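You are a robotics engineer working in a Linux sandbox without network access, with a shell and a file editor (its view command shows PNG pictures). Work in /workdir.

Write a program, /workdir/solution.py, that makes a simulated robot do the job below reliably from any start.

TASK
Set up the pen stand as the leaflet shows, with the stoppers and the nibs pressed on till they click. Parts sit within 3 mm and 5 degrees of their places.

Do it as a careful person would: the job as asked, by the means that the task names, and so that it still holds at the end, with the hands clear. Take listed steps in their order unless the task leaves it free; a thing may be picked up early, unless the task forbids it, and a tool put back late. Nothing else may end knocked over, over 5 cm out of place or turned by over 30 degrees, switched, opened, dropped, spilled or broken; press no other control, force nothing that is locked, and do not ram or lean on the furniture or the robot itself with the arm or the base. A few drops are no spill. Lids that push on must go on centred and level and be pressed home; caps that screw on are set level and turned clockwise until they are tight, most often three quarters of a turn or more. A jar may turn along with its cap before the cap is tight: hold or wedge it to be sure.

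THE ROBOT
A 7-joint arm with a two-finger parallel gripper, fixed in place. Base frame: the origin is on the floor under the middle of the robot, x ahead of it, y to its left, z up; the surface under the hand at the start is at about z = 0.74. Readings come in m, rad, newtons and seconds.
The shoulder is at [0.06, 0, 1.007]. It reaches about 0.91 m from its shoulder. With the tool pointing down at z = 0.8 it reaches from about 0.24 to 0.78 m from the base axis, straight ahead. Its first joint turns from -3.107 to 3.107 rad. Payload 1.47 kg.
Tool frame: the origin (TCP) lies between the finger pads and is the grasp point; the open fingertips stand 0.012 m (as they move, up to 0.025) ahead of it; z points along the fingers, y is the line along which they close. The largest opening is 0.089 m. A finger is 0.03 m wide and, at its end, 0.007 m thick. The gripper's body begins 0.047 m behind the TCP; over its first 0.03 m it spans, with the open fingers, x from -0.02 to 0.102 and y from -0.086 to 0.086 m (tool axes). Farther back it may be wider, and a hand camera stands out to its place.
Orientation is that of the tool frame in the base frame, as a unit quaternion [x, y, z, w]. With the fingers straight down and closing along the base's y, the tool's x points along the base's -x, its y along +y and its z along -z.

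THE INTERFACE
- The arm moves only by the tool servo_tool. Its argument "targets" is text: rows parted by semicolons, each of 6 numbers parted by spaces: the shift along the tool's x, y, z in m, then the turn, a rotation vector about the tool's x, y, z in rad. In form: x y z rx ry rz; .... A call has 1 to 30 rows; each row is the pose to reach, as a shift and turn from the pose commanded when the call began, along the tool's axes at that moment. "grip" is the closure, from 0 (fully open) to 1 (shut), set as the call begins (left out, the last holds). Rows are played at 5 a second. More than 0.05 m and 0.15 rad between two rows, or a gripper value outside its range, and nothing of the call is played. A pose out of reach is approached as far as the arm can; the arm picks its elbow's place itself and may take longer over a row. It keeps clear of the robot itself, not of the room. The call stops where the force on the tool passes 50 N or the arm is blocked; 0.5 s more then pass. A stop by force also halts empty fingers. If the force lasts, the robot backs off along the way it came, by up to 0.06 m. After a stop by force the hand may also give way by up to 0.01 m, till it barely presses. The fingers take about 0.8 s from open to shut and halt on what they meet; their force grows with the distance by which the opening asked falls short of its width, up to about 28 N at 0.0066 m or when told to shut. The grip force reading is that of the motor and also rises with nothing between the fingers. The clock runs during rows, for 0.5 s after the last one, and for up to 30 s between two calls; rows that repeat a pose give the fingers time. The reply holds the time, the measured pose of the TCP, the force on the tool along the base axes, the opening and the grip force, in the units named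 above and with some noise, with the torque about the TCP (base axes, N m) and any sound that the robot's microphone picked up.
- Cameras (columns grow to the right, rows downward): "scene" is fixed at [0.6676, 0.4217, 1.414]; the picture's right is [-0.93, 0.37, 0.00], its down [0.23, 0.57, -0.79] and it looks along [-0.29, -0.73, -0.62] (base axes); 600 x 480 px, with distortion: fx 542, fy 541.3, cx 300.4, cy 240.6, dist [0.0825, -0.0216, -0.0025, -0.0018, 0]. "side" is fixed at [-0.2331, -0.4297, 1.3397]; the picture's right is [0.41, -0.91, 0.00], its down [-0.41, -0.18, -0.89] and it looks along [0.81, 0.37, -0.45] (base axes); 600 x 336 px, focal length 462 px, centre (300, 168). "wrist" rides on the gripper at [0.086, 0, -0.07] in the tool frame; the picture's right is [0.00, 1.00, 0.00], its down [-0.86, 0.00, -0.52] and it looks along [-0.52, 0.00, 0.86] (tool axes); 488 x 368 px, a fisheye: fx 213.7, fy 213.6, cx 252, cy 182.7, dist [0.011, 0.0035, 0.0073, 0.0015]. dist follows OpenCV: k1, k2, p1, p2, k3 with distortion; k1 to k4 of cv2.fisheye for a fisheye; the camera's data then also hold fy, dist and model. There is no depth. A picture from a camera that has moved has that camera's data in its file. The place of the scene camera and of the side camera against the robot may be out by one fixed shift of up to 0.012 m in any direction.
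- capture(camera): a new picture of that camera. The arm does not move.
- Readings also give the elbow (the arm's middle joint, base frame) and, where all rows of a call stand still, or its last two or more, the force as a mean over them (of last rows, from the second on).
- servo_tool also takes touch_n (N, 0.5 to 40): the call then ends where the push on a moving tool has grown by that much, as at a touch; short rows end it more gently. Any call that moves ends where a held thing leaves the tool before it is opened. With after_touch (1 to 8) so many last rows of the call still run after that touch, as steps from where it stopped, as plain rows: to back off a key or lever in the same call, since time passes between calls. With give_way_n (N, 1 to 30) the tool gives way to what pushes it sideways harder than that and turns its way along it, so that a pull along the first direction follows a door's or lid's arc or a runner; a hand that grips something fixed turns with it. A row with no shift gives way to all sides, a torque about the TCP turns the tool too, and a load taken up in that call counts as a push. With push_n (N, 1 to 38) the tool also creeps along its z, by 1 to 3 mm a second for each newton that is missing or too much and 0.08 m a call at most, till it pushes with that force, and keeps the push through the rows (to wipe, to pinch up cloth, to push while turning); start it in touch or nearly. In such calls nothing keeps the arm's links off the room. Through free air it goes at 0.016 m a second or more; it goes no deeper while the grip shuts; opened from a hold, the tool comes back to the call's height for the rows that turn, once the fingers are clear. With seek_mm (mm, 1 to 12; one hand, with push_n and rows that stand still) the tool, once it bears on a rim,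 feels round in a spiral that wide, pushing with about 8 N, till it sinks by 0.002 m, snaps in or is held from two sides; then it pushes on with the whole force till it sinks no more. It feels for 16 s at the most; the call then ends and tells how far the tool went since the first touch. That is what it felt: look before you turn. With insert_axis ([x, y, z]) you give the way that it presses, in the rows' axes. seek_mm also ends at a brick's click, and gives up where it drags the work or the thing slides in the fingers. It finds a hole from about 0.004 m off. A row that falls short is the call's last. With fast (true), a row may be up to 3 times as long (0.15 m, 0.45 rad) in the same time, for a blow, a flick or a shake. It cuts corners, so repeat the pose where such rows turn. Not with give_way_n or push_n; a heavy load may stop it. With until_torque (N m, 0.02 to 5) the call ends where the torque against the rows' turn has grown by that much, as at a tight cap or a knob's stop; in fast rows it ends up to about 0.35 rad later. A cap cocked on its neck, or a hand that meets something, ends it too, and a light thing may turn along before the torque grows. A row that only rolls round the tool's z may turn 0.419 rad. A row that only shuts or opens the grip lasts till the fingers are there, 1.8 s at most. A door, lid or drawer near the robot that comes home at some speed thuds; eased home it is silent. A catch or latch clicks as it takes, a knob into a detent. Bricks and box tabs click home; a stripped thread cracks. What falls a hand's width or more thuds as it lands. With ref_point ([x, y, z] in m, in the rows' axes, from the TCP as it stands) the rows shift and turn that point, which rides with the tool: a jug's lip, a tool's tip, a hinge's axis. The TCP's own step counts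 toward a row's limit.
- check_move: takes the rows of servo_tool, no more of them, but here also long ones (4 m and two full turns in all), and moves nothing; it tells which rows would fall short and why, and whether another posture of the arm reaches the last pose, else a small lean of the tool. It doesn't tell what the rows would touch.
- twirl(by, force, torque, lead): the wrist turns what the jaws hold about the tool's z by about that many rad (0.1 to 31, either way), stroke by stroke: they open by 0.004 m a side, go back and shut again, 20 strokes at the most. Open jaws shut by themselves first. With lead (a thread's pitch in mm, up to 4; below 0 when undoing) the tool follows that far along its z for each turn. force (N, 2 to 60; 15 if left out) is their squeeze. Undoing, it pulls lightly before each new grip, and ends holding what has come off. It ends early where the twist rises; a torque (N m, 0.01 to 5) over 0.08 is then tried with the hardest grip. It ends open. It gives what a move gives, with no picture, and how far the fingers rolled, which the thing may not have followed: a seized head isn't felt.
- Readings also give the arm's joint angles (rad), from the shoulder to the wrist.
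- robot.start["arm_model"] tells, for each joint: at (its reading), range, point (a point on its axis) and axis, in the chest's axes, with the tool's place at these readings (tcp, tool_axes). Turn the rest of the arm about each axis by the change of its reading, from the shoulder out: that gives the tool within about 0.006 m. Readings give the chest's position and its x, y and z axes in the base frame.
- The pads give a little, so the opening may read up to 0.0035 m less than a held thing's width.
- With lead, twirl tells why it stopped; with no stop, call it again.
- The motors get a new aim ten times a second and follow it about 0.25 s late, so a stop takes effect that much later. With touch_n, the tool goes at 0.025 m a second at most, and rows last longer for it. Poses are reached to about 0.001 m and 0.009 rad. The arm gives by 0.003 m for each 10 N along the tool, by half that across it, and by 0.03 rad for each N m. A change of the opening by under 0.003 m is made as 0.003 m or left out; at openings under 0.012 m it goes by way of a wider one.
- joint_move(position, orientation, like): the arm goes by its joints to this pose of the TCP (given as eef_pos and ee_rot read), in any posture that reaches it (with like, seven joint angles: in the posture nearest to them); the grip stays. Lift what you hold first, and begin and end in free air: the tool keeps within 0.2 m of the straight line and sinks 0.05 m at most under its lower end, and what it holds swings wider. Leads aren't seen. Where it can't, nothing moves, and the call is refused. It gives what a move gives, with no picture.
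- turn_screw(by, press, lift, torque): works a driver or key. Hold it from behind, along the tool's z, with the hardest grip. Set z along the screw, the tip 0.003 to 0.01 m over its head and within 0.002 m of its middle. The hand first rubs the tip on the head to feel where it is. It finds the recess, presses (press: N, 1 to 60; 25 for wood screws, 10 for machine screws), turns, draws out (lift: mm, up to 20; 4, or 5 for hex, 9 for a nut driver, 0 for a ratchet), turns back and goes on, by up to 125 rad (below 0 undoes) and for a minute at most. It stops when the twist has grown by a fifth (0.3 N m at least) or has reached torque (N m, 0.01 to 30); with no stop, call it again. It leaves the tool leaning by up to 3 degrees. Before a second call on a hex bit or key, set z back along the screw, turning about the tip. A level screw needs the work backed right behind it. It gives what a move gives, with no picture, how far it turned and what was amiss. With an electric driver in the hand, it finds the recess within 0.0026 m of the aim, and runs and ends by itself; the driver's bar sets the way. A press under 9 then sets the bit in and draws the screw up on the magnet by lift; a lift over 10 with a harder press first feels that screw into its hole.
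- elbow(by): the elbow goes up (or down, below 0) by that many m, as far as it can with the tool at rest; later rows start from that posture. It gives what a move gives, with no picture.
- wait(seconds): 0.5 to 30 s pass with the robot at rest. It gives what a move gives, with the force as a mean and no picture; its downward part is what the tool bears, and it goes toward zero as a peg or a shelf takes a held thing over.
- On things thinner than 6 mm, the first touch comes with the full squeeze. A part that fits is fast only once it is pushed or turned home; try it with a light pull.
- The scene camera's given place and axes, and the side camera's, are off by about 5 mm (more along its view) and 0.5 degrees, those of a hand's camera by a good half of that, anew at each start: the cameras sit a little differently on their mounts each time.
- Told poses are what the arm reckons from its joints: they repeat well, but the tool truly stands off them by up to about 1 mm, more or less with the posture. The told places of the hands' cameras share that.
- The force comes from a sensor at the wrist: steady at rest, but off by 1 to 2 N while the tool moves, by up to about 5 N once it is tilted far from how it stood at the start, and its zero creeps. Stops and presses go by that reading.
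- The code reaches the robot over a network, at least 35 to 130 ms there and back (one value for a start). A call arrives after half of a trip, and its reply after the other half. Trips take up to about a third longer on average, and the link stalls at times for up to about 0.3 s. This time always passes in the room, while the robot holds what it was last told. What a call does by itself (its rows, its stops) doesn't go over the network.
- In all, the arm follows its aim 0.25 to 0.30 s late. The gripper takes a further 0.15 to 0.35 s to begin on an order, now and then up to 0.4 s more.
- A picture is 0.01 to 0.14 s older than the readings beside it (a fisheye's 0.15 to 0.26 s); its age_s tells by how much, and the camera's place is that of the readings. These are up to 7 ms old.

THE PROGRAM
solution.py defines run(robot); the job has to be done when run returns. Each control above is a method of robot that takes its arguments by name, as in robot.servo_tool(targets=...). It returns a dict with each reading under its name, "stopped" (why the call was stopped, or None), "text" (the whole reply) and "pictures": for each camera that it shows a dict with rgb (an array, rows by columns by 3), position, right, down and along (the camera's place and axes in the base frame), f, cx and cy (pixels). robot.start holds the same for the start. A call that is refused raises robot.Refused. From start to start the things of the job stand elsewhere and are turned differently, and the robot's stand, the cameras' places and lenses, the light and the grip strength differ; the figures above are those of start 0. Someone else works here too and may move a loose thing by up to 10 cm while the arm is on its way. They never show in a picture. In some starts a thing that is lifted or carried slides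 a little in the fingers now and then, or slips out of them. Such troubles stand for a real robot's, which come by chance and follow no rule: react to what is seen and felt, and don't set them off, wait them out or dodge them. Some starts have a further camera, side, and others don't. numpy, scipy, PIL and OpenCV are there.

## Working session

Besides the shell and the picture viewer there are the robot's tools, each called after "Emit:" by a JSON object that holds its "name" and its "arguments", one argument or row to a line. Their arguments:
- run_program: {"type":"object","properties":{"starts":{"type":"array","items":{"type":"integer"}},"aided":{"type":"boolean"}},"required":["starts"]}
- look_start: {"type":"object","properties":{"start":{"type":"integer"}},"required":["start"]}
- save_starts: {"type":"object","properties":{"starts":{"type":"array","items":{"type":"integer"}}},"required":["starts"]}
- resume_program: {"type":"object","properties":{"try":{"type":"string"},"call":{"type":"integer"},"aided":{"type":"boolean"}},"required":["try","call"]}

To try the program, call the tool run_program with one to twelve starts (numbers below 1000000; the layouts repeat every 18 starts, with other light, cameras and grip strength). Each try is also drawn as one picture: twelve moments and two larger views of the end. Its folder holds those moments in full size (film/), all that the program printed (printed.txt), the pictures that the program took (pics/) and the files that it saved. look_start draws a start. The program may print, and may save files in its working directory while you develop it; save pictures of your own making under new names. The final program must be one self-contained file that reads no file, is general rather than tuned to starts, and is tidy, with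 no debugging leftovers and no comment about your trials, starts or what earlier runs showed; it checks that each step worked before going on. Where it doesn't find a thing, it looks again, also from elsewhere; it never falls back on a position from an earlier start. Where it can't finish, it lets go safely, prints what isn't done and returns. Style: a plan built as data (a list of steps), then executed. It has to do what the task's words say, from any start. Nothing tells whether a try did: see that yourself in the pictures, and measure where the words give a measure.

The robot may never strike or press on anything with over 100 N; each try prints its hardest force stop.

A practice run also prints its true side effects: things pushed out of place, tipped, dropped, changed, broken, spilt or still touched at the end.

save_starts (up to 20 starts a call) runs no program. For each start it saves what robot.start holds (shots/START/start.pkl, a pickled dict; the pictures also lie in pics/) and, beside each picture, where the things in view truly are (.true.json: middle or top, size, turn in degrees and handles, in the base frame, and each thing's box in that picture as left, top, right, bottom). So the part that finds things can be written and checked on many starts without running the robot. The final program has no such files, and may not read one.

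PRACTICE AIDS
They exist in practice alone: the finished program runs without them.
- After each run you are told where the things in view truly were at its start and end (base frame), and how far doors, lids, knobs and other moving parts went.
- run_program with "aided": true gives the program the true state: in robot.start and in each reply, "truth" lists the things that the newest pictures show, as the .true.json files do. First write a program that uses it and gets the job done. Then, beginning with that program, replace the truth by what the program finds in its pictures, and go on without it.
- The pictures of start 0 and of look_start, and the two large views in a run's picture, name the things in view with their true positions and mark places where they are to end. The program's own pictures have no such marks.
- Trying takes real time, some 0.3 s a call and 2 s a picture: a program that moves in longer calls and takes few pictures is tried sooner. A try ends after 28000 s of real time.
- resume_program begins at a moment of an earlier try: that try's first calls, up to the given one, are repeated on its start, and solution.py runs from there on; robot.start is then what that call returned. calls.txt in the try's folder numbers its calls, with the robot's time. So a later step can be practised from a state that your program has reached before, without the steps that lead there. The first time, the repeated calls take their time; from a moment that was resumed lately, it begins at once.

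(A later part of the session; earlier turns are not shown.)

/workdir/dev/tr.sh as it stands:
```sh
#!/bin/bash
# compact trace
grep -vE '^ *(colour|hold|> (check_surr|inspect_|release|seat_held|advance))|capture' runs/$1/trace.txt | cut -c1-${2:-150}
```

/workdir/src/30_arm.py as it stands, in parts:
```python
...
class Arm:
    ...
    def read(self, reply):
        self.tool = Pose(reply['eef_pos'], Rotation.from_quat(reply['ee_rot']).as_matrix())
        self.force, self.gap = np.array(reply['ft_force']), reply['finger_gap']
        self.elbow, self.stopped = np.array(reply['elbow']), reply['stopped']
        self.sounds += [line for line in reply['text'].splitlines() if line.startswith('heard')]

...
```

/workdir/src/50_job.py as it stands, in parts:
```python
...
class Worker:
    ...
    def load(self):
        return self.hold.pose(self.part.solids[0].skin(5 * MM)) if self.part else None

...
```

Emit:
{"name": "run_program", "arguments": {
  "starts": [55,56,58,60,61,65,70,71],
  "aided": true
}}

```text
start 55: the program ran to its end; ended at 803 s after 414 calls; force stops 0; side effects: none; picture: runs/019_start55/film.png
truly, at the start (base frame, m): slate stand base middle [0.66, 0.152, 0.779], turned 90.0 degrees; china inkwell middle [0.659, 0.279, 0.766], turned -174.0 degrees; black pen holder middle [0.647, 0.031, 0.82], turned 90.0 degrees; china inkwell middle [0.736, 0.304, 0.766], turned -48.0 degrees; red pen holder middle [0.697, 0.031, 0.82], turned 90.0 degrees; brass stopper middle [0.451, 0.336, 0.752], turned 71.0 degrees; gilt nib middle [0.547, 0.031, 0.799], turned -90.0 degrees; brass stopper middle [0.513, 0.153, 0.764], turned -179.0 degrees; gilt nib middle [0.597, 0.031, 0.799], turned -90.0 degrees; brown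 desk board middle [0.617, 0.176, 0.745], turned -90.0 degrees; nib block middle [0.622, 0.031, 0.768], turned -90.0 degrees
truly, at the end (base frame, m): slate stand base middle [0.66, 0.152, 0.779], turned 90.0 degrees; china inkwell middle [0.675, 0.122, 0.776], turned 176.0 degrees; black pen holder middle [0.629, 0.088, 0.838], turned 94.0 degrees; china inkwell middle [0.675, 0.183, 0.776], turned -28.0 degrees; red pen holder middle [0.63, 0.217, 0.838], turned 108.0 degrees; brass stopper middle [0.675, 0.183, 0.8], turned -179.0 degrees; gilt nib middle [0.688, 0.209, 0.778], turned -111.0 degrees; brass stopper middle [0.675, 0.122, 0.8], turned 175.0 degrees; gilt nib middle [0.629, 0.088, 0.913], turned 114.0 degrees; nib block middle [0.622, 0.031, 0.768], turned -90.0 degrees; brown desk board middle [0.617, 0.176, 0.745], turned -90.0 degrees
Looking again: the nib is no longer between the fingers
Looking again: no nib can be reached
Looking again: the nib is not where it was
Looking again: no nib can be reached
Looking again: no nib can be reached
Looking again: no nib can be reached
Not done: right nib

start 56: the program ran to its end; ended at 465 s after 284 calls; force stops 0; side effects: none; picture: runs/019_start56/film.png
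truly, at the start (base frame, m): slate stand base middle [0.636, 0.315, 0.779], turned -89.0 degrees; china inkwell middle [0.773, 0.442, 0.76], turned 85.0 degrees; black pen holder middle [0.634, 0.17, 0.82], turned 91.0 degrees; china inkwell middle [0.641, 0.463, 0.766], turned 80.0 degrees; red pen holder middle [0.684, 0.171, 0.82], turned 91.0 degrees; brass stopper middle [0.475, 0.279, 0.764], turned 149.0 degrees; gilt nib middle [0.534, 0.168, 0.799], turned -89.0 degrees; brass stopper middle [0.531, 0.334, 0.764], turned 121.0 degrees; gilt nib middle [0.584, 0.169, 0.799], turned -89.0 degrees; clear pane middle [0.605, -0.345, 0.777], turned -90.0 degrees; clear pane middle [0.647, -0.345, 0.777], turned -90.0 degrees
truly, at the end (base frame, m): slate stand base middle [0.636, 0.315, 0.779], turned -89.0 degrees; china inkwell middle [0.62, 0.285, 0.776], turned -2.0 degrees; black pen holder middle [0.665, 0.379, 0.838], turned 106.0 degrees; china inkwell middle [0.619, 0.344, 0.776], turned 72.0 degrees; red pen holder middle [0.667, 0.251, 0.838], turned 97.0 degrees; brass stopper middle [0.62, 0.285, 0.8], turned 136.0 degrees; gilt nib middle [0.667, 0.251, 0.913], turned -88.0 degrees; brass stopper middle [0.619, 0.344, 0.8], turned 116.0 degrees; gilt nib middle [0.665, 0.379, 0.913], turned -89.0 degrees; nib block middle [0.608, 0.169, 0.768], turned -89.0 degrees; brown desk board middle [0.601, 0.314, 0.745], turned -89.0 degrees
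Looking again: the inkwell did not stay as it was put down
The pen stand is set up.

start 58: the program ran to its end; ended at 455 s after 275 calls; force stops 0; side effects: none; picture: runs/019_start58/film.png
truly, at the start (base frame, m): slate stand base middle [0.643, 0.1, 0.779], turned 91.0 degrees; china inkwell middle [0.775, 0.047, 0.76], turned 126.0 degrees; black pen holder middle [0.639, -0.022, 0.82], turned 90.0 degrees; china inkwell middle [0.498, 0.254, 0.766], turned 145.0 degrees; red pen holder middle [0.689, -0.022, 0.82], turned 90.0 degrees; brass stopper middle [0.595, 0.279, 0.764], turned -13.0 degrees; gilt nib middle [0.539, -0.023, 0.799], turned -90.0 degrees; brass stopper middle [0.529, 0.134, 0.764], turned 100.0 degrees; gilt nib middle [0.589, -0.022, 0.799], turned -90.0 degrees; brown desk board middle [0.609, 0.123, 0.745], turned -90.0 degrees
truly, at the end (base frame, m): slate stand base middle [0.643, 0.1, 0.779], turned 91.0 degrees; china inkwell middle [0.658, 0.13, 0.776], turned -155.0 degrees; black pen holder middle [0.613, 0.035, 0.838], turned 96.0 degrees; china inkwell middle [0.659, 0.07, 0.776], turned 119.0 degrees; red pen holder middle [0.612, 0.163, 0.838], turned 105.0 degrees; brass stopper middle [0.658, 0.13, 0.8], turned -32.0 degrees; gilt nib middle [0.612, 0.163, 0.913], turned 88.0 degrees; brass stopper middle [0.659, 0.07, 0.8], turned 86.0 degrees; gilt nib middle [0.613, 0.035, 0.913], turned 90.0 degrees; brown desk board middle [0.609, 0.123, 0.745], turned -90.0 degrees; nib block middle [0.614, -0.022, 0.768], turned -90.0 degrees
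Looking again: the stopper is not where it was
The pen stand is set up.

start 60: the program ran to its end; ended at 1123 s after 714 calls; force stops 0; side effects: none; picture: runs/019_start60/film.png
truly, at the start (base frame, m): slate stand base middle [0.625, -0.122, 0.779], turned -144.0 degrees; china inkwell middle [0.44, 0.026, 0.76], turned -139.0 degrees; black pen holder middle [0.492, -0.198, 0.82], turned 47.0 degrees; china inkwell middle [0.72, -0.018, 0.766], turned 47.0 degrees; red pen holder middle [0.529, -0.232, 0.82], turned 47.0 degrees; brass stopper middle [0.782, -0.053, 0.756], turned 140.0 degrees; gilt nib middle [0.419, -0.13, 0.799], turned -133.0 degrees; brass stopper middle [0.539, -0.029, 0.764], turned 78.0 degrees; gilt nib middle [0.455, -0.164, 0.799], turned -133.0 degrees; brown desk board middle [0.568, -0.071, 0.745], turned -133.0 degrees
truly, at the end (base frame, m): slate stand base middle [0.625, -0.122, 0.779], turned -144.0 degrees; china inkwell middle [0.59, -0.127, 0.776], turned 30.0 degrees; black pen holder middle [0.611, -0.142, 0.838], turned 61.0 degrees; china inkwell middle [0.639, -0.092, 0.776], turned 37.0 degrees; red pen holder middle [0.529, -0.232, 0.82], turned 47.0 degrees; brass stopper middle [0.784, -0.05, 0.756], turned 127.0 degrees; gilt nib middle [0.418, -0.13, 0.799], turned -133.0 degrees; brass stopper middle [0.59, -0.127, 0.8], turned 62.0 degrees; gilt nib middle [0.455, -0.164, 0.799], turned -133.0 degrees; brown desk board middle [0.568, -0.071, 0.745], turned -133.0 degrees; nib block middle [0.474, -0.181, 0.768], turned -133.0 degrees; leaflet middle [0.818, -0.218, 0.873], turned -130.0 degrees
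Looking again: the stopper has come down beside its place
Looking again: the stopper has come down beside its place
Looking again: the stopper has come down beside its place
Looking again: the stopper has come down beside its place
Looking again: the stopper has come down beside its place
Looking again: the stopper has come down beside its place
Looking again: the stopper has come down beside its place
Looking again: the stopper has come down beside its place
Looking again: the stopper has come down beside its place
Looking again: the stopper does not go into its place
Looking again: the black holder is not seen in its place
Looking again: no black holder is in sight
Looking again: no black holder is in sight
Looking again: no black holder is in sight
Not done: left stopper, black holder, red holder, left nib, right nib

start 61: the program ran to its end; ended at 545 s after 328 calls; force stops 0; side effects: none; picture: runs/019_start61/film.png
truly, at the start (base frame, m): slate stand base middle [0.634, 0.353, 0.779], turned -82.0 degrees; china inkwell middle [0.762, 0.308, 0.761], turned 93.0 degrees; black pen holder middle [0.649, 0.209, 0.82], turned 98.0 degrees; china inkwell middle [0.75, 0.485, 0.761], turned -66.0 degrees; red pen holder middle [0.698, 0.216, 0.82], turned 98.0 degrees; brass stopper middle [0.609, 0.504, 0.764], turned -161.0 degrees; gilt nib middle [0.55, 0.195, 0.799], turned -82.0 degrees; brass stopper middle [0.522, 0.315, 0.764], turned -76.0 degrees; gilt nib middle [0.599, 0.202, 0.799], turned -82.0 degrees
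truly, at the end (base frame, m): slate stand base middle [0.634, 0.353, 0.779], turned -82.0 degrees; china inkwell middle [0.613, 0.381, 0.776], turned 109.0 degrees; black pen holder middle [0.655, 0.421, 0.838], turned 118.0 degrees; china inkwell middle [0.621, 0.321, 0.776], turned -28.0 degrees; red pen holder middle [0.672, 0.294, 0.838], turned 108.0 degrees; brass stopper middle [0.621, 0.321, 0.8], turned -168.0 degrees; gilt nib middle [0.672, 0.294, 0.913], turned -82.0 degrees; brass stopper middle [0.613, 0.381, 0.8], turned -74.0 degrees; gilt nib middle [0.655, 0.421, 0.913], turned -81.0 degrees; nib block middle [0.624, 0.206, 0.768], turned -82.0 degrees; brown desk board middle [0.599, 0.348, 0.745], turned -82.0 degrees
Looking again: the stopper is not where it was
The pen stand is set up.

start 65: the program ran to its end; ended at 421 s after 259 calls; force stops 0; side effects: none; picture: runs/019_start65/film.png
truly, at the start (base frame, m): slate stand base middle [0.577, 0.197, 0.779], turned 6.0 degrees; china inkwell middle [0.583, 0.379, 0.766], turned -68.0 degrees; black pen holder middle [0.548, 0.078, 0.82], turned 91.0 degrees; china inkwell middle [0.351, 0.21, 0.76], turned 102.0 degrees; red pen holder middle [0.598, 0.079, 0.82], turned 91.0 degrees; brass stopper middle [0.346, 0.373, 0.752], turned -73.0 degrees; gilt nib middle [0.448, 0.077, 0.799], turned -89.0 degrees; brass stopper middle [0.457, 0.318, 0.764], turned -115.0 degrees; gilt nib middle [0.498, 0.078, 0.799], turned -89.0 degrees; nib block middle [0.523, 0.078, 0.768], turned -89.0 degrees; clear pane middle [0.505, -0.395, 0.777], turned -90.0 degrees; clear pane middle [0.547, -0.395, 0.777], turned -90.0 degrees; clear pane middle [0.589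, -0.395, 0.777], turned -90.0 degrees
truly, at the end (base frame, m): slate stand base middle [0.577, 0.197, 0.779], turned 6.0 degrees; china inkwell middle [0.549, 0.177, 0.776], turned -84.0 degrees; black pen holder middle [0.51, 0.219, 0.838], turned 106.0 degrees; china inkwell middle [0.608, 0.184, 0.776], turned -37.0 degrees; red pen holder middle [0.637, 0.234, 0.838], turned 101.0 degrees; brass stopper middle [0.608, 0.184, 0.8], turned -112.0 degrees; gilt nib middle [0.637, 0.234, 0.913], turned 5.0 degrees; brass stopper middle [0.549, 0.177, 0.8], turned -136.0 degrees; gilt nib middle [0.51, 0.219, 0.913], turned 7.0 degrees; nib block middle [0.523, 0.078, 0.768], turned -89.0 degrees; brown desk board middle [0.517, 0.223, 0.745], turned -89.0 degrees
The pen stand is set up.

start 70: the program ran to its end; ended at 434 s after 277 calls; force stops 0; side effects: none; picture: runs/019_start70/film.png
truly, at the start (base frame, m): slate stand base middle [0.648, 0.178, 0.779], turned -86.0 degrees; china inkwell middle [0.624, 0.321, 0.766], turned 71.0 degrees; black pen holder middle [0.653, 0.033, 0.82], turned 94.0 degrees; china inkwell middle [0.766, 0.3, 0.76], turned -85.0 degrees; red pen holder middle [0.703, 0.036, 0.82], turned 94.0 degrees; brass stopper middle [0.486, -0.038, 0.755], turned -90.0 degrees; gilt nib middle [0.553, 0.026, 0.799], turned -86.0 degrees; brass stopper middle [0.515, 0.119, 0.764], turned -161.0 degrees; gilt nib middle [0.603, 0.029, 0.799], turned -86.0 degrees; clear pane middle [0.605, -0.495, 0.777], turned -90.0 degrees; clear pane middle [0.647, -0.495, 0.777], turned -90.0 degrees; nib block middle [0.628, 0.031, 0.768], turned -86.0 degrees; clear pane middle [0.689, -0.495, 0.777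], turned -90.0 degrees
truly, at the end (base frame, m): slate stand base middle [0.648, 0.178, 0.779], turned -86.0 degrees; china inkwell middle [0.629, 0.206, 0.776], turned 61.0 degrees; black pen holder middle [0.673, 0.244, 0.838], turned 114.0 degrees; china inkwell middle [0.633, 0.147, 0.776], turned -145.0 degrees; red pen holder middle [0.682, 0.116, 0.838], turned 98.0 degrees; brass stopper middle [0.633, 0.147, 0.8], turned -131.0 degrees; gilt nib middle [0.682, 0.116, 0.913], turned -87.0 degrees; brass stopper middle [0.629, 0.206, 0.8], turned -155.0 degrees; gilt nib middle [0.673, 0.244, 0.913], turned -87.0 degrees; nib block middle [0.628, 0.031, 0.768], turned -86.0 degrees; brown desk board middle [0.613, 0.175, 0.745], turned -86.0 degrees
The pen stand is set up.

start 71: the program ran to its end; ended at 418 s after 256 calls; force stops 0; side effects: none; picture: runs/019_start71/film.png
truly, at the start (base frame, m): slate stand base middle [0.69, 0.273, 0.778], turned 180.0 degrees; china inkwell middle [0.446, 0.321, 0.761], turned 75.0 degrees; black pen holder middle [0.655, 0.098, 0.82], turned 94.0 degrees; china inkwell middle [0.68, 0.387, 0.766], turned 94.0 degrees; red pen holder middle [0.705, 0.101, 0.82], turned 94.0 degrees; brass stopper middle [0.699, 0.176, 0.764], turned 66.0 degrees; gilt nib middle [0.555, 0.091, 0.799], turned -86.0 degrees; brass stopper middle [0.559, 0.296, 0.764], turned 2.0 degrees; gilt nib middle [0.605, 0.094, 0.799], turned -86.0 degrees; brown desk board middle [0.615, 0.24, 0.745], turned -86.0 degrees; nib block middle [0.63, 0.096, 0.768], turned -86.0 degrees
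truly, at the end (base frame, m): slate stand base middle [0.69, 0.272, 0.778], turned 180.0 degrees; china inkwell middle [0.66, 0.288, 0.776], turned 27.0 degrees; black pen holder middle [0.755, 0.242, 0.836], turned 105.0 degrees; china inkwell middle [0.72, 0.288, 0.775], turned 88.0 degrees; red pen holder middle [0.628, 0.243, 0.839], turned 109.0 degrees; brass stopper middle [0.721, 0.288, 0.798], turned 72.0 degrees; gilt nib middle [0.629, 0.243, 0.913], turned 179.0 degrees; brass stopper middle [0.661, 0.288, 0.8], turned -2.0 degrees; gilt nib middle [0.757, 0.242, 0.911], turned -178.0 degrees; nib block middle [0.63, 0.096, 0.768], turned -86.0 degrees; brown desk board middle [0.615, 0.24, 0.745], turned -86.0 degrees
The pen stand is set up.
```

```bash
cd /workdir; cat dev/around.sh; dev/around.sh 019_start60 1 75 170
```

```text
#!/bin/bash
# lines before the k-th trouble
dev/tr.sh $1 ${4:-150} > /tmp/tr.txt; n=$(grep -n '^> recover' /tmp/tr.txt | sed -n "${2}p" | cut -d: -f1); sed -n "$((n>$3?n-$3:1)),${n}p" /tmp/tr.txt | grep -vE '^  +! '
  = inkwell@(585.4 77.7 766.4) t0.0 h8 [err(-0.6 -0.3 0.4) t0 y52] T(cost 1.0 pick (585.4 77.7 790.8)t180 place (590.8 -127.8 800.8)t180 goal (590.8 -127.8 759.9)t0 w41.6
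 > take inkwell@(585.4 77.7 766.4) t0.0 h8 [err(-0.6 -0.3 0.4) t0 y52] T(cost 1.0 pick (585.4 77.7 790.8)t180 place (590.8 -127.8 800.8)t180 goal (590.8 -127.8 759.9)t0 w
  #53 t98 r1 grip=0.397 (574.0 76.6 831.3) lean43 j(0.5 -2.6 0.1 2.5) F(-0.6 0.0 0.1) gap53.6 gf0  
  #54 t101 r12  (585.0 77.9 835.6) lean0 j(-1.0 -2.3 -1.3 2.7) F(0.3 -0.6 -0.4) gap53.6 gf0  
  #55 t102 relbow by=0.2 (585.0 77.6 835.6) lean0 j(-1.0 -2.3 -1.3 2.7) F(0.1 -0.3 -0.5) gap53.6 gf0  
  refit 0.76 moved(-0.1 0.1 0.1) inkwell@(585.3 77.8 766.5) t0.0 h8 [err(-0.7 -0.2 0.5) t0 y52]
  confirm 0.74 
  #57 t104 r3  (585.1 78.0 816.0) lean0 j(-1.0 -2.3 -1.3 2.7) F(-0.2 -0.3 -0.4) gap53.6 gf0  
  #58 t106 r7 touch_n=4 (586.0 77.6 790.9) lean0 j(-1.0 -2.2 -1.3 2.7) F(-0.1 -0.5 0.0) gap53.6 gf0  
  #59 t108 r1 grip=1 (586.0 77.6 791.1) lean0 j(-1.0 -2.2 -1.3 2.7) F(-0.3 0.1 0.0) gap40.5 gf28  
  #60 t109 r6  (585.5 77.2 836.1) lean0 j(-1.0 -2.3 -1.3 2.7) F(0.0 -0.6 -0.7) gap40.5 gf28  
   refit 0.71 moved(0.1 -0.1 -0.2) inkwell@(584.9 77.0 811.3) t0.0 h8 [err(-1.1 0.0 0.3) t0 y52]
  > line_up right inkwell (591.5 -127.8 801.2)t180 cpu112
   #62 t112 r10  (590.7 -127.3 846.3) lean0 j(-1.1 -2.2 -1.4 2.7) F(0.2 0.0 -0.8) gap40.5 gf28  
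   #63 t114 relbow by=0.2 (591.0 -127.1 846.8) lean0 j(-0.7 -2.5 -1.3 2.8) F(0.2 -0.5 -1.2) gap40.5 gf28  
    refit 0.64 moved(0.1 -0.1 -0.2) inkwell@(590.4 -127.3 821.8) t0.1 h-14 [err(-0.6 0.7 -0.2) t0 y31]
    refit 0.73 moved(-0.5 0.7 0.0) base@(624.0 -122.1 752.9) t0.0 h-144
   #65 t115 r5 touch_n=5 (591.4 -127.3 827.0) lean0 j(-0.7 -2.5 -1.3 2.8) F(0.1 -0.5 -0.9) gap40.5 gf27  
    refit 0.64 moved(-0.0 -0.1 0.6) inkwell@(590.8 -127.5 802.6) t0.1 h-14 [err(-1.2 -0.5 0.6) t0 y31]
    refit 0.70 moved(-0.1 -0.1 0.0) base@(623.9 -122.2 752.9) t0.0 h-144
   = (590.9 -126.8 800.8)t180
  > insert right inkwell (590.9 -126.8 800.8)t180 cpu119
   #67 t117 r2  (590.3 -126.9 826.9) lean0 j(-0.7 -2.5 -1.3 2.8) F(-0.1 -0.5 -0.9) gap40.5 gf28  
   #68 t118 r2  (591.4 -126.9 826.7) lean1 j(-0.7 -2.5 -1.3 2.8) F(0.0 -0.3 -1.1) gap40.5 gf28  
   #69 t118 r2  (590.4 -126.4 827.8) lean0 j(-0.7 -2.5 -1.3 2.8) F(0.1 -0.7 -0.7) gap40.5 gf28  
   #70 t122 r13 touch_n=5 (591.9 -126.3 801.1) lean0 j(-0.7 -2.5 -1.2 2.8) F(-0.5 0.1 0.0) gap40.5 gf28 stopped in row 12: the force on the tool changed by as much as was
   #71 t123 r1 grip=0.397 (591.9 -126.3 801.1) lean0 j(-0.7 -2.5 -1.2 2.8) F(-0.2 -0.4 -0.5) gap54.0 gf0  
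   #72 t124 r6  (591.3 -126.9 846.1) lean0 j(-0.7 -2.5 -1.3 2.8) F(0.0 -0.5 -0.5) gap54.0 gf0  
   = inkwell@(591.3 -126.5 776.7) t0.0 h-13 [err(-0.7 0.5 -25.3) t0 y31]
  > check_seated right inkwell inkwell@(591.3 -126.5 776.7) t0.0 h-13 [err(-0.7 0.5 -25.3) t0 y31] cpu126
   refit 0.77 moved(0.9 -0.1 0.0) inkwell@(591.2 -127.1 776.4) t0.0 h-13 [err(-0.8 -0.1 0.4) t0 y31]
   confirm 0.71 
 > choose left stopper cpu127
  = stopper@(539.3 -28.8 764.1) t0.0 h-0 [err(0.3 0.2 0.1) t0 y78] T(cost 0.0 pick (539.3 -28.8 788.4)t180 place (639.4 -92.5 824.2)t180 goal (639.4 -92.4 785.9)t0 w14.8)
 > take stopper@(539.3 -28.8 764.1) t0.0 h-0 [err(0.3 0.2 0.1) t0 y78] T(cost 0.0 pick (539.3 -28.8 788.4)t180 place (639.4 -92.5 824.2)t180 goal (639.4 -92.4 785.9)t0 w1
  #74 t126 r1 grip=0.699 (591.2 -126.9 845.9) lean0 j(-0.7 -2.5 -1.3 2.8) F(0.3 -0.5 -0.2) gap26.8 gf0  
  #75 t129 r8  (539.6 -28.7 833.8) lean0 j(-0.8 -2.5 -1.1 2.7) F(0.1 -0.5 -0.4) gap26.8 gf0  
  #76 t130 relbow by=0.2 (539.7 -28.8 834.1) lean0 j(-0.5 -2.8 -1.0 2.9) F(0.0 -0.9 -0.6) gap26.8 gf0  
  refit 0.67 moved(-1.6 -0.2 0.0) stopper@(537.7 -29.0 764.1) t0.0 h0 [err(-1.3 0.0 0.1) t0 y78]
  confirm 0.67 
  #78 t132 r3  (537.6 -29.0 812.9) lean0 j(-0.5 -2.8 -1.0 2.9) F(0.7 -0.5 -0.6) gap26.8 gf0  
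  #79 t133 r6 touch_n=4 (537.9 -29.1 788.8) lean0 j(-0.6 -2.6 -1.0 2.8) F(0.3 -0.5 -0.4) gap26.8 gf0  
  #80 t135 r1 grip=1 (537.9 -29.0 788.8) lean0 j(-0.6 -2.6 -1.0 2.8) F(0.4 -0.7 -0.1) gap14.8 gf28  
  #81 t136 r6  (537.9 -29.5 833.4) lean0 j(-0.8 -2.5 -1.1 2.7) F(0.4 -0.8 -0.6) gap14.8 gf28  
   refit 0.58 moved(-0.0 -0.0 0.3) stopper@(537.7 -29.5 809.0) t0.1 h-0 [err(-0.3 0.5 1.0) t0 y78]
  > line_up left stopper (639.6 -92.5 824.3)t180 cpu136
   #83 t139 r8  (621.6 -81.7 869.4) lean1 j(-1.1 -2.1 -1.6 2.9) F(0.4 -0.4 -0.8) gap14.8 gf28  
   #84 t140 relbow by=0.2 (621.6 -81.7 869.4) lean1 j(-1.1 -2.1 -1.6 2.9) F(0.3 -0.4 -0.8) gap14.8 gf28  
    refit 0.47 moved(0.0 -0.0 -0.3) stopper@(621.5 -81.7 844.6) t0.2 h-3 [err(-0.5 0.3 -0.4) t1 y74]
    refit 0.73 moved(-1.1 0.7 0.1) inkwell@(638.3 -91.7 776.4) t0.0 h-9 [err(-0.7 0.3 0.4) t0 y38]
    confirm 0.69 
   #86 t141 r8 touch_n=5 (625.4 -82.9 862.7) lean1 j(-1.1 -2.1 -1.6 2.9) F(0.2 -0.3 -0.7) gap14.8 gf28  
    refit 0.42 moved(-0.0 -0.0 0.1) stopper@(625.6 -83.0 838.0) t0.8 h-3 [err(-0.4 -0.0 0.0) t1 y74]
    refit 0.73 moved(-0.2 -0.4 0.1) inkwell@(638.1 -92.2 776.5) t0.0 h-9 [err(-0.9 -0.2 0.5) t0 y38]
    confirm 0.70 
   = (638.3 -92.2 824.7)t180
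  > insert left stopper (638.3 -92.2 824.7)t180 cpu141
   #88 t142 r3  (625.9 -84.3 862.7) lean1 j(-1.1 -2.1 -1.6 2.9) F(0.4 -0.7 -1.0) gap14.8 gf28  
   #89 t143 r3  (626.5 -84.4 862.5) lean2 j(-1.1 -2.1 -1.6 2.9) F(0.3 -0.5 -0.7) gap14.8 gf28  
   #90 t144 r3  (626.1 -85.2 863.8) lean2 j(-1.2 -2.0 -1.6 2.9) F(0.2 0.3 -0.1) gap14.8 gf28  
   #91 t146 r17 touch_n=5 (628.9 -86.9 847.4) lean2 j(-1.4 -1.8 -1.6 2.8) F(0.2 -0.4 -1.0) gap14.8 gf28  
   #92 t147 r2  (627.4 -86.9 849.3) lean1 j(-1.4 -1.8 -1.6 2.8) F(0.4 -0.7 -0.8) gap14.8 gf28  
   #93 t148 r3  (627.4 -87.5 850.1) lean1 j(-1.4 -1.8 -1.6 2.8) F(0.3 -0.5 -0.9) gap14.8 gf28  
   #94 t149 r3  (627.7 -87.3 851.1) lean1 j(-1.4 -1.8 -1.6 2.9) F(0.4 -0.6 -0.7) gap14.8 gf28  
   #95 t150 r3  (627.5 -87.5 851.0) lean1 j(-1.4 -1.8 -1.6 2.9) F(0.4 -0.3 -0.7) gap14.8 gf28  
   #96 t151 r13 touch_n=5 (627.9 -89.6 843.7) lean2 j(-1.4 -1.7 -1.6 2.9) F(0.1 -0.9 -1.0) gap14.8 gf28  
  > press left stopper cpu149
   #97 t152 r2  (628.4 -88.6 840.8) lean2 j(-1.4 -1.7 -1.6 2.9) F(0.0 -0.3 -0.4) gap14.8 gf28  
   #98 t153 r2  (628.1 -89.7 838.5) lean2 j(-1.4 -1.7 -1.6 2.9) F(-0.1 -0.2 -1.0) gap14.8 gf28  
   #99 t154 r2  (628.0 -89.7 836.6) lean2 j(-1.4 -1.7 -1.6 2.9) F(0.0 -0.5 -1.2) gap14.8 gf28  
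   = False
   refit 0.69 moved(0.3 0.3 0.0) inkwell@(638.4 -91.9 776.5) t0.0 h-9 [err(-0.6 0.1 0.5) t0 y38]
   confirm 0.63 
 !  the stopper has come down beside its place
> recover  cpu152
```

```bash
cd /workdir; grep -E '^ *#[0-9]+ t|> take|> set_down' runs/019_start60/trace.txt | sed -n 24,42p | cut -c1-200; for r in 019_start5{5,6,8} 019_start6{1,5} 019_start7{0,1}; do python3 - $r <<'E'
import re,sys,numpy as np
J=np.array([[float(x) for x in m.split()] for m in re.findall(r' j\(([-\d. ]+)\)',open(f'runs/{sys.argv[1]}/trace.txt').read())])
print(sys.argv[1],J.min(0),J.max(0))
E
done; python3 - <<'E'
import pickle,numpy as np
s=pickle.load(open('shots/2/start.pkl','rb')); np.set_printoptions(precision=4,suppress=True)
print(s.keys()); print(s['arm_model'])
E
```

```text
   #32 t63 r1 grip=0.397 (640.1 -92.1 802.1) lean0 j(-0.1 0.1 0.8 -0.1) F(0.3 -0.5 -0.3) gap54.0 gf0  
   #33 t64 r6  (639.9 -91.7 846.8) lean0 j(-0.1 0.1 0.9 -0.0) F(-0.2 -0.4 -0.5) gap54.0 gf0  
 > take inkwell@(441.6 25.1 761.1) t81.7 h140 [err(1.6 -0.9 1.1) t82 y-139] T(cost 7.3 pick (427.7 37.0 775.1)t140 place (573.9 76.7 786.5)t138 goal (585.0 78.2 749.9)t0 w41.6) cpu74
  #35 t66 r1 grip=0.397 (639.8 -91.7 846.5) lean0 j(-0.1 0.1 0.9 -0.0) F(-0.1 -0.4 -0.2) gap54.0 gf0  
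  #36 t72 r30  (426.6 35.4 846.9) lean40 j(0.1 -1.3 0.6 -1.0) F(-0.1 0.1 -0.7) gap54.0 gf0  
  #37 t74 r3  (427.1 36.1 820.5) lean40 j(0.1 -1.4 0.6 -0.9) F(-0.4 -0.2 -0.3) gap54.0 gf0  
  #39 t75 r3  (426.8 38.8 800.2) lean40 j(0.2 -1.5 0.6 -0.7) F(-0.3 0.3 -0.4) gap54.0 gf0  
  #40 t77 r7 touch_n=4 (427.1 39.6 774.0) lean40 j(0.2 -1.6 0.6 -0.6) F(-0.6 0.1 -0.3) gap54.0 gf0  
  #41 t79 r1 grip=1 (426.6 39.3 774.1) lean40 j(0.2 -1.6 0.6 -0.6) F(-0.5 -0.1 0.0) gap40.5 gf28  
  #42 t80 r6  (426.2 39.1 819.6) lean40 j(0.2 -1.4 0.6 -0.8) F(-0.4 0.3 -0.8) gap40.5 gf28  
 > set_down (585.0 78.2 749.9)t0 (573.9 76.7 786.5)t138 cpu85
  #44 t87 r30  (574.7 77.8 831.3) lean42 j(0.5 -2.6 0.1 2.4) F(0.0 0.1 -0.2) gap40.5 gf28  
  #45 t88 r2  (575.2 77.3 831.6) lean42 j(0.5 -2.6 0.1 2.4) F(-0.6 -0.2 -0.6) gap40.5 gf28  
  #46 t89 relbow by=0.2 (575.3 77.3 831.7) lean42 j(0.5 -2.6 0.1 2.4) F(-0.5 0.1 -0.4) gap40.5 gf28  
  #48 t90 r3  (573.9 77.0 808.3) lean42 j(0.5 -2.7 0.2 2.5) F(-0.4 0.0 -0.8) gap40.5 gf28  
  #49 t93 r11 touch_n=3 (574.1 77.0 786.4) lean43 j(0.5 -2.7 0.2 2.5) F(-0.4 -0.4 0.0) gap40.5 gf28 stopped in row 10: the force on the tool changed by as much as was ask 
   #50 t94 r1 grip=0.397 (574.1 77.0 786.4) lean43 j(0.5 -2.7 0.2 2.5) F(-0.6 -0.1 -0.4) gap53.6 gf0  
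   #51 t96 r6  (574.0 76.6 831.4) lean43 j(0.5 -2.6 0.1 2.5) F(-0.5 0.0 -0.3) gap53.6 gf0  
 > take inkwell@(585.4 77.7 766.4) t0.0 h8 [err(-0.6 -0.3 0.4) t0 y52] T(cost 1.0 pick (585.4 77.7 790.8)t180 place (590.8 -127.8 800.8)t180 goal (590.8 -127.8 759.9)t0 w41.6) cpu101
019_start55 [-0.9 -1.1 -0.5 -2.8] [0.3 0.4 1.7 2.4]
019_start56 [-0.8 -3.   0.  -2.7] [0.3 0.4 1.9 3.1]
019_start58 [-0.7 -2.8  0.  -2.8] [1.3 0.2 1.4 2.7]
019_start61 [-1.1 -3.  -1.  -2.7] [1.5 0.7 1.5 2.9]
019_start65 [-0.3 -2.3 -0.6 -2.7] [0.7 0.1 1.4 2.4]
019_start70 [-0.8 -0.5 -0.6 -2.7] [0.3 1.4 1.6 2.3]
019_start71 [-0.9 -1.4  0.5 -2.7] [0.3 0.4 1.7 2.5]
dict_keys(['stopped', 'text', 'time', 'eef_pos', 'ee_rot', 'ft_force', 'wrist_torque', 'finger_gap', 'gripper_force', 'joint angles', 'elbow', 'chest position', 'chest axes', 'pictures', 'arm_model'])
{'at': [1.39015, -0.87703, -0.80774, 2.14361, -0.59219, 1.6722, -2.40489], 'range': [[-3.05433, 3.05433], [-2.02458, 2.05949], [-3.05433, 3.05433], [-0.05236, 3.15905], [-3.05433, 3.05433], [-1.65806, 3.10669], [-3.05433, 3.05433]], 'point': [[0.06, 0.0, 0.0], [0.06, 0.0, 0.0], [0.0195, -0.2216, 0.1873], [0.061, -0.2056, 0.2152], [0.3383, -0.0139, 0.3135], [0.3383, -0.0139, 0.3135], [0.3947, 0.0369, 0.2164]], 'axis': [[0.0, 0.0, 1.0], [-0.9837, 0.1796, 0.0], [-0.1381, -0.7564, 0.6394], [-0.5969, 0.5787, 0.5557], [0.739, 0.6662, 0.1], [-0.6696, 0.7427, 0.0003], [-0.0011, -0.0006, -1.0]], 'slides': [False, False, False, False, False, False, False], 'tcp': [0.3945, 0.0369, 0.0666], 'tool_axes': [[-1.0, 0.003, 0.0011], [0.003, 1.0, -0.0006], [-0.0011, -0.0006, -1.0]]}
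```

```bash
cd /workdir; for r in 019_start56 019_start58 019_start61; do echo $r; grep -E '^ *#[0-9]+ t' runs/$r/trace.txt | awk '{ if (match($0,/lean[0-9]+/)) { l=substr($0,RSTART+4,RLENGTH-4)+0; if ((l>20 || p>20) && $3 !~ /^r[123]$/ && $0 !~ /touch_n/ && $3!="r6") print; p=l } }' | sed -E 's/ F\(.*//; s/^ +//' | cut -c1-110; done
```

```text
019_start56
#36 t86 r30  (768.0 438.5 823.5) lean34 j(0.3 -0.7 0.7 -2.1)
#44 t102 r30  (492.1 125.9 875.7) lean32 j(0.2 0.0 1.5 -0.4)
#45 t105 r13  (503.4 60.6 824.6) lean46 j(0.0 -0.0 1.8 0.0)
#47 t107 r4  (503.0 60.7 800.3) lean45 j(0.0 -0.0 1.7 0.0)
#53 t121 r30  (459.2 95.2 1069.6) lean0 j(-0.1 -0.0 1.4 -2.2)
#67 t159 r30  (475.0 63.2 879.6) lean40 j(-0.5 -2.2 0.0 2.1)
#68 t161 r4  (475.3 62.3 820.6) lean40 j(-0.7 -3.0 0.1 3.0)
#76 t175 r20  (504.8 44.6 823.0) lean37 j(0.1 -0.1 1.6 0.1)
#84 t187 r11  (493.2 44.6 826.6) lean0 j(0.1 -0.0 0.7 0.0)
019_start58
#48 t98 r23  (485.8 -115.9 819.2) lean41 j(-0.0 -1.5 0.6 -0.9)
#55 t113 r30  (485.9 -129.7 823.3) lean36 j(0.5 -2.8 -0.0 2.7)
#64 t127 r11  (494.9 -131.7 826.1) lean0 j(1.3 -0.8 0.9 0.5)
019_start61
#25 t66 r30  (464.5 91.9 945.2) lean23 j(-0.1 0.4 1.0 -1.8)
#26 t69 r11  (496.4 71.9 821.7) lean26 j(-0.2 0.7 0.9 -2.2)
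#34 t84 r28  (489.8 96.0 820.1) lean40 j(-0.2 -0.7 1.0 -0.8)
#43 t100 r30  (486.2 75.3 822.1) lean36 j(0.1 -2.9 -0.0 2.9)
#46 t102 r4  (484.4 77.2 797.9) lean38 j(0.3 -3.0 0.1 2.9)
#52 t114 r11  (494.9 78.4 826.6) lean0 j(1.4 -0.8 0.9 0.6)
#75 t149 r14  (750.6 484.9 824.9) lean39 j(0.0 -0.2 0.4 0.4)
#84 t166 r30  (487.6 155.7 873.0) lean44 j(1.5 -0.2 0.5 -0.9)
#85 t169 r14  (494.8 76.4 821.8) lean50 j(1.3 -0.4 0.9 -1.6)
#86 t171 relbow by=0.2 (495.6 76.3 821.9) lean50 j(0.6 0.7 1.0 -2.4)
#94 t186 r30  (494.0 95.4 823.0) lean39 j(0.4 -0.9 1.2 -0.7)
#95 t188 r5  (493.3 96.5 819.1) lean41 j(0.4 -0.9 1.2 -0.6)
#102 t202 r28  (486.6 78.0 822.9) lean29 j(0.1 -1.3 -0.1 1.1)
#104 t205 r4  (483.7 77.1 799.4) lean45 j(-1.0 -0.4 -0.9 0.6)
#110 t215 r13  (496.0 79.2 826.5) lean0 j(-0.7 0.2 0.7 -0.1)
```

```bash
cd /workdir; dev/around.sh 019_start55 1 22 170; grep -n -A32 -m3 'mount' runs/019_start55/trace.txt | grep -E 'nib@|mount|= nib|take nib' | tail -12 | cut -c1-220
```

```text
   #261 t382 r2  (633.0 219.9 919.0) lean0 j(0.3 -0.2 1.2 -0.3) F(0.7 0.1 7.4) gap8.0 gf28  
   #262 t383 r2  (632.8 221.2 919.1) lean1 j(0.3 -0.2 1.1 -0.3) F(0.4 0.0 4.3) gap8.0 gf28  
   #263 t384 r2  (633.3 220.2 919.3) lean0 j(0.3 -0.2 1.2 -0.3) F(0.4 0.2 2.5) gap8.0 gf28  
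   = True
   refit 0.81 moved(0.2 -0.0 -0.0) red holder@(632.7 219.5 838.3) t1.6 h-70 [err(3.7 3.5 0.3) t1 y109]
   confirm 0.73 
   #265 t386 r1 grip=0.775 (633.2 219.7 917.1) lean0 j(0.3 -0.2 1.2 -0.3) F(0.0 0.0 -0.1) gap19.8 gf0  
   #266 t387 r6  (633.3 219.8 962.6) lean0 j(0.3 -0.1 1.3 -0.3) F(0.0 -0.2 -0.2) gap19.8 gf0  
   = nib@(633.4 220.4 909.4) t0.5 h90 [err(-2.6 -2.6 -2.6) t13 y89]
  > check_seated right nib nib@(633.4 220.4 909.4) t0.5 h90 [err(-2.6 -2.6 -2.6) t13 y89] cpu398
   refit 0.47 moved(1.6 -0.7 -0.0) nib@(635.8 219.4 913.3) t0.2 h89 [err(6.8 131.4 0.3) t0 y114]
   confirm 0.38 
 > take nib@(635.8 219.4 913.3) t0.2 h89 [err(6.8 131.4 0.3) t0 y114] T(cost 0.4 pick (635.9 219.3 939.6)t180 place (635.9 219.3 939.6)t180 goal (635.7 219.4 894.3)t0 w7.
  #268 t388 r1 grip=0.78 (633.4 219.6 962.4) lean0 j(0.3 -0.1 1.3 -0.3) F(0.0 -0.2 -0.3) gap19.8 gf0  
  #269 t392 r12  (636.3 219.6 984.6) lean1 j(0.2 -0.1 1.4 0.4) F(0.2 0.1 -0.1) gap20.5 gf0  
  refit 0.66 moved(3.8 -1.4 -0.0) nib@(639.8 217.9 913.3) t0.8 h88 [err(10.8 129.9 0.3) t0 y114]
  confirm 0.63 
  #271 t393 r3  (639.6 218.2 964.2) lean0 j(0.2 -0.1 1.3 0.4) F(-0.1 0.1 -0.1) gap20.5 gf0  
  #272 t395 r6 touch_n=4 (639.5 217.8 940.1) lean0 j(0.2 -0.1 1.2 0.4) F(0.0 0.1 -0.2) gap19.8 gf0  
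  #273 t396 r1 grip=1 (639.5 217.8 940.1) lean0 j(0.2 -0.1 1.2 0.4) F(0.1 0.2 -0.1) gap0.0 gf22  
 !  the nib is no longer between the fingers
> recover  cpu405
38- nib@(596.7 30.8 799.0) t0.0 h-90 [err(-0.3 -0.2 -0.0) t0 y-90]
681: mount (0.1 1.5 -2.7) (-0.24 -0.45 0.26) placed ['base', 'left inkwell', 'right inkwell', 'left stopper', 'right stopper', 'black holder', 'red holder', 'left nib'] complete True
692- nib@(629.3 87.7 913.3) t0.7 h91 [err(0.3 -0.3 0.3) t0 y114]
693- nib@(717.6 302.7 754.2) t75.1 h-131 [err(0.6 -1.3 0.2) t90 y127]
728: mount (-0.1 1.4 -2.4) (-0.25 -0.41 0.30) placed ['base', 'left inkwell', 'right inkwell', 'left stopper', 'right stopper', 'black holder', 'red holder', 'left nib'] complete True
739- nib@(629.7 87.4 913.4) t0.6 h134 [err(0.7 -0.6 0.4) t0 y114]
740- nib@(718.5 302.7 755.2) t88.8 h-142 [err(1.5 -1.3 1.2) t90 y127]
743-  = nib@(718.5 302.7 755.2) t88.8 h-142 [err(1.5 -1.3 1.2) t90 y127] T(cost 22.3 pick (718.6 302.8 777.3)t175 place (620.0 236.7 913.8)t96 goal (629.4 216.7 894.4)t0 w8.0) True
744- > take nib@(718.5 302.7 755.2) t88.8 h-142 [err(1.5 -1.3 1.2) t90 y127] T(cost 22.3 pick (718.6 302.8 777.3)t175 place (620.0 236.7 913.8)t96 goal (629.4 216.7 894.4)t0 w8.0) cpu489
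749-  refit 0.72 moved(-0.2 0.2 -0.1) nib@(718.4 302.8 755.0) t89.0 h-141 [err(1.4 -1.2 1.0) t90 y127]
759-   hold (17.1 -0.0 23.9) (-0.995 0.000 -0.103) nib@(718.9 302.4 799.5) t89.0 h-141 [err(0.9 0.4 0.5) t92 y129]
760-  hold (17.1 -0.0 23.9) (-0.995 0.000 -0.103) nib@(718.9 302.4 799.5) t89.0 h-141 [err(0.9 0.4 0.5) t92 y129]
```

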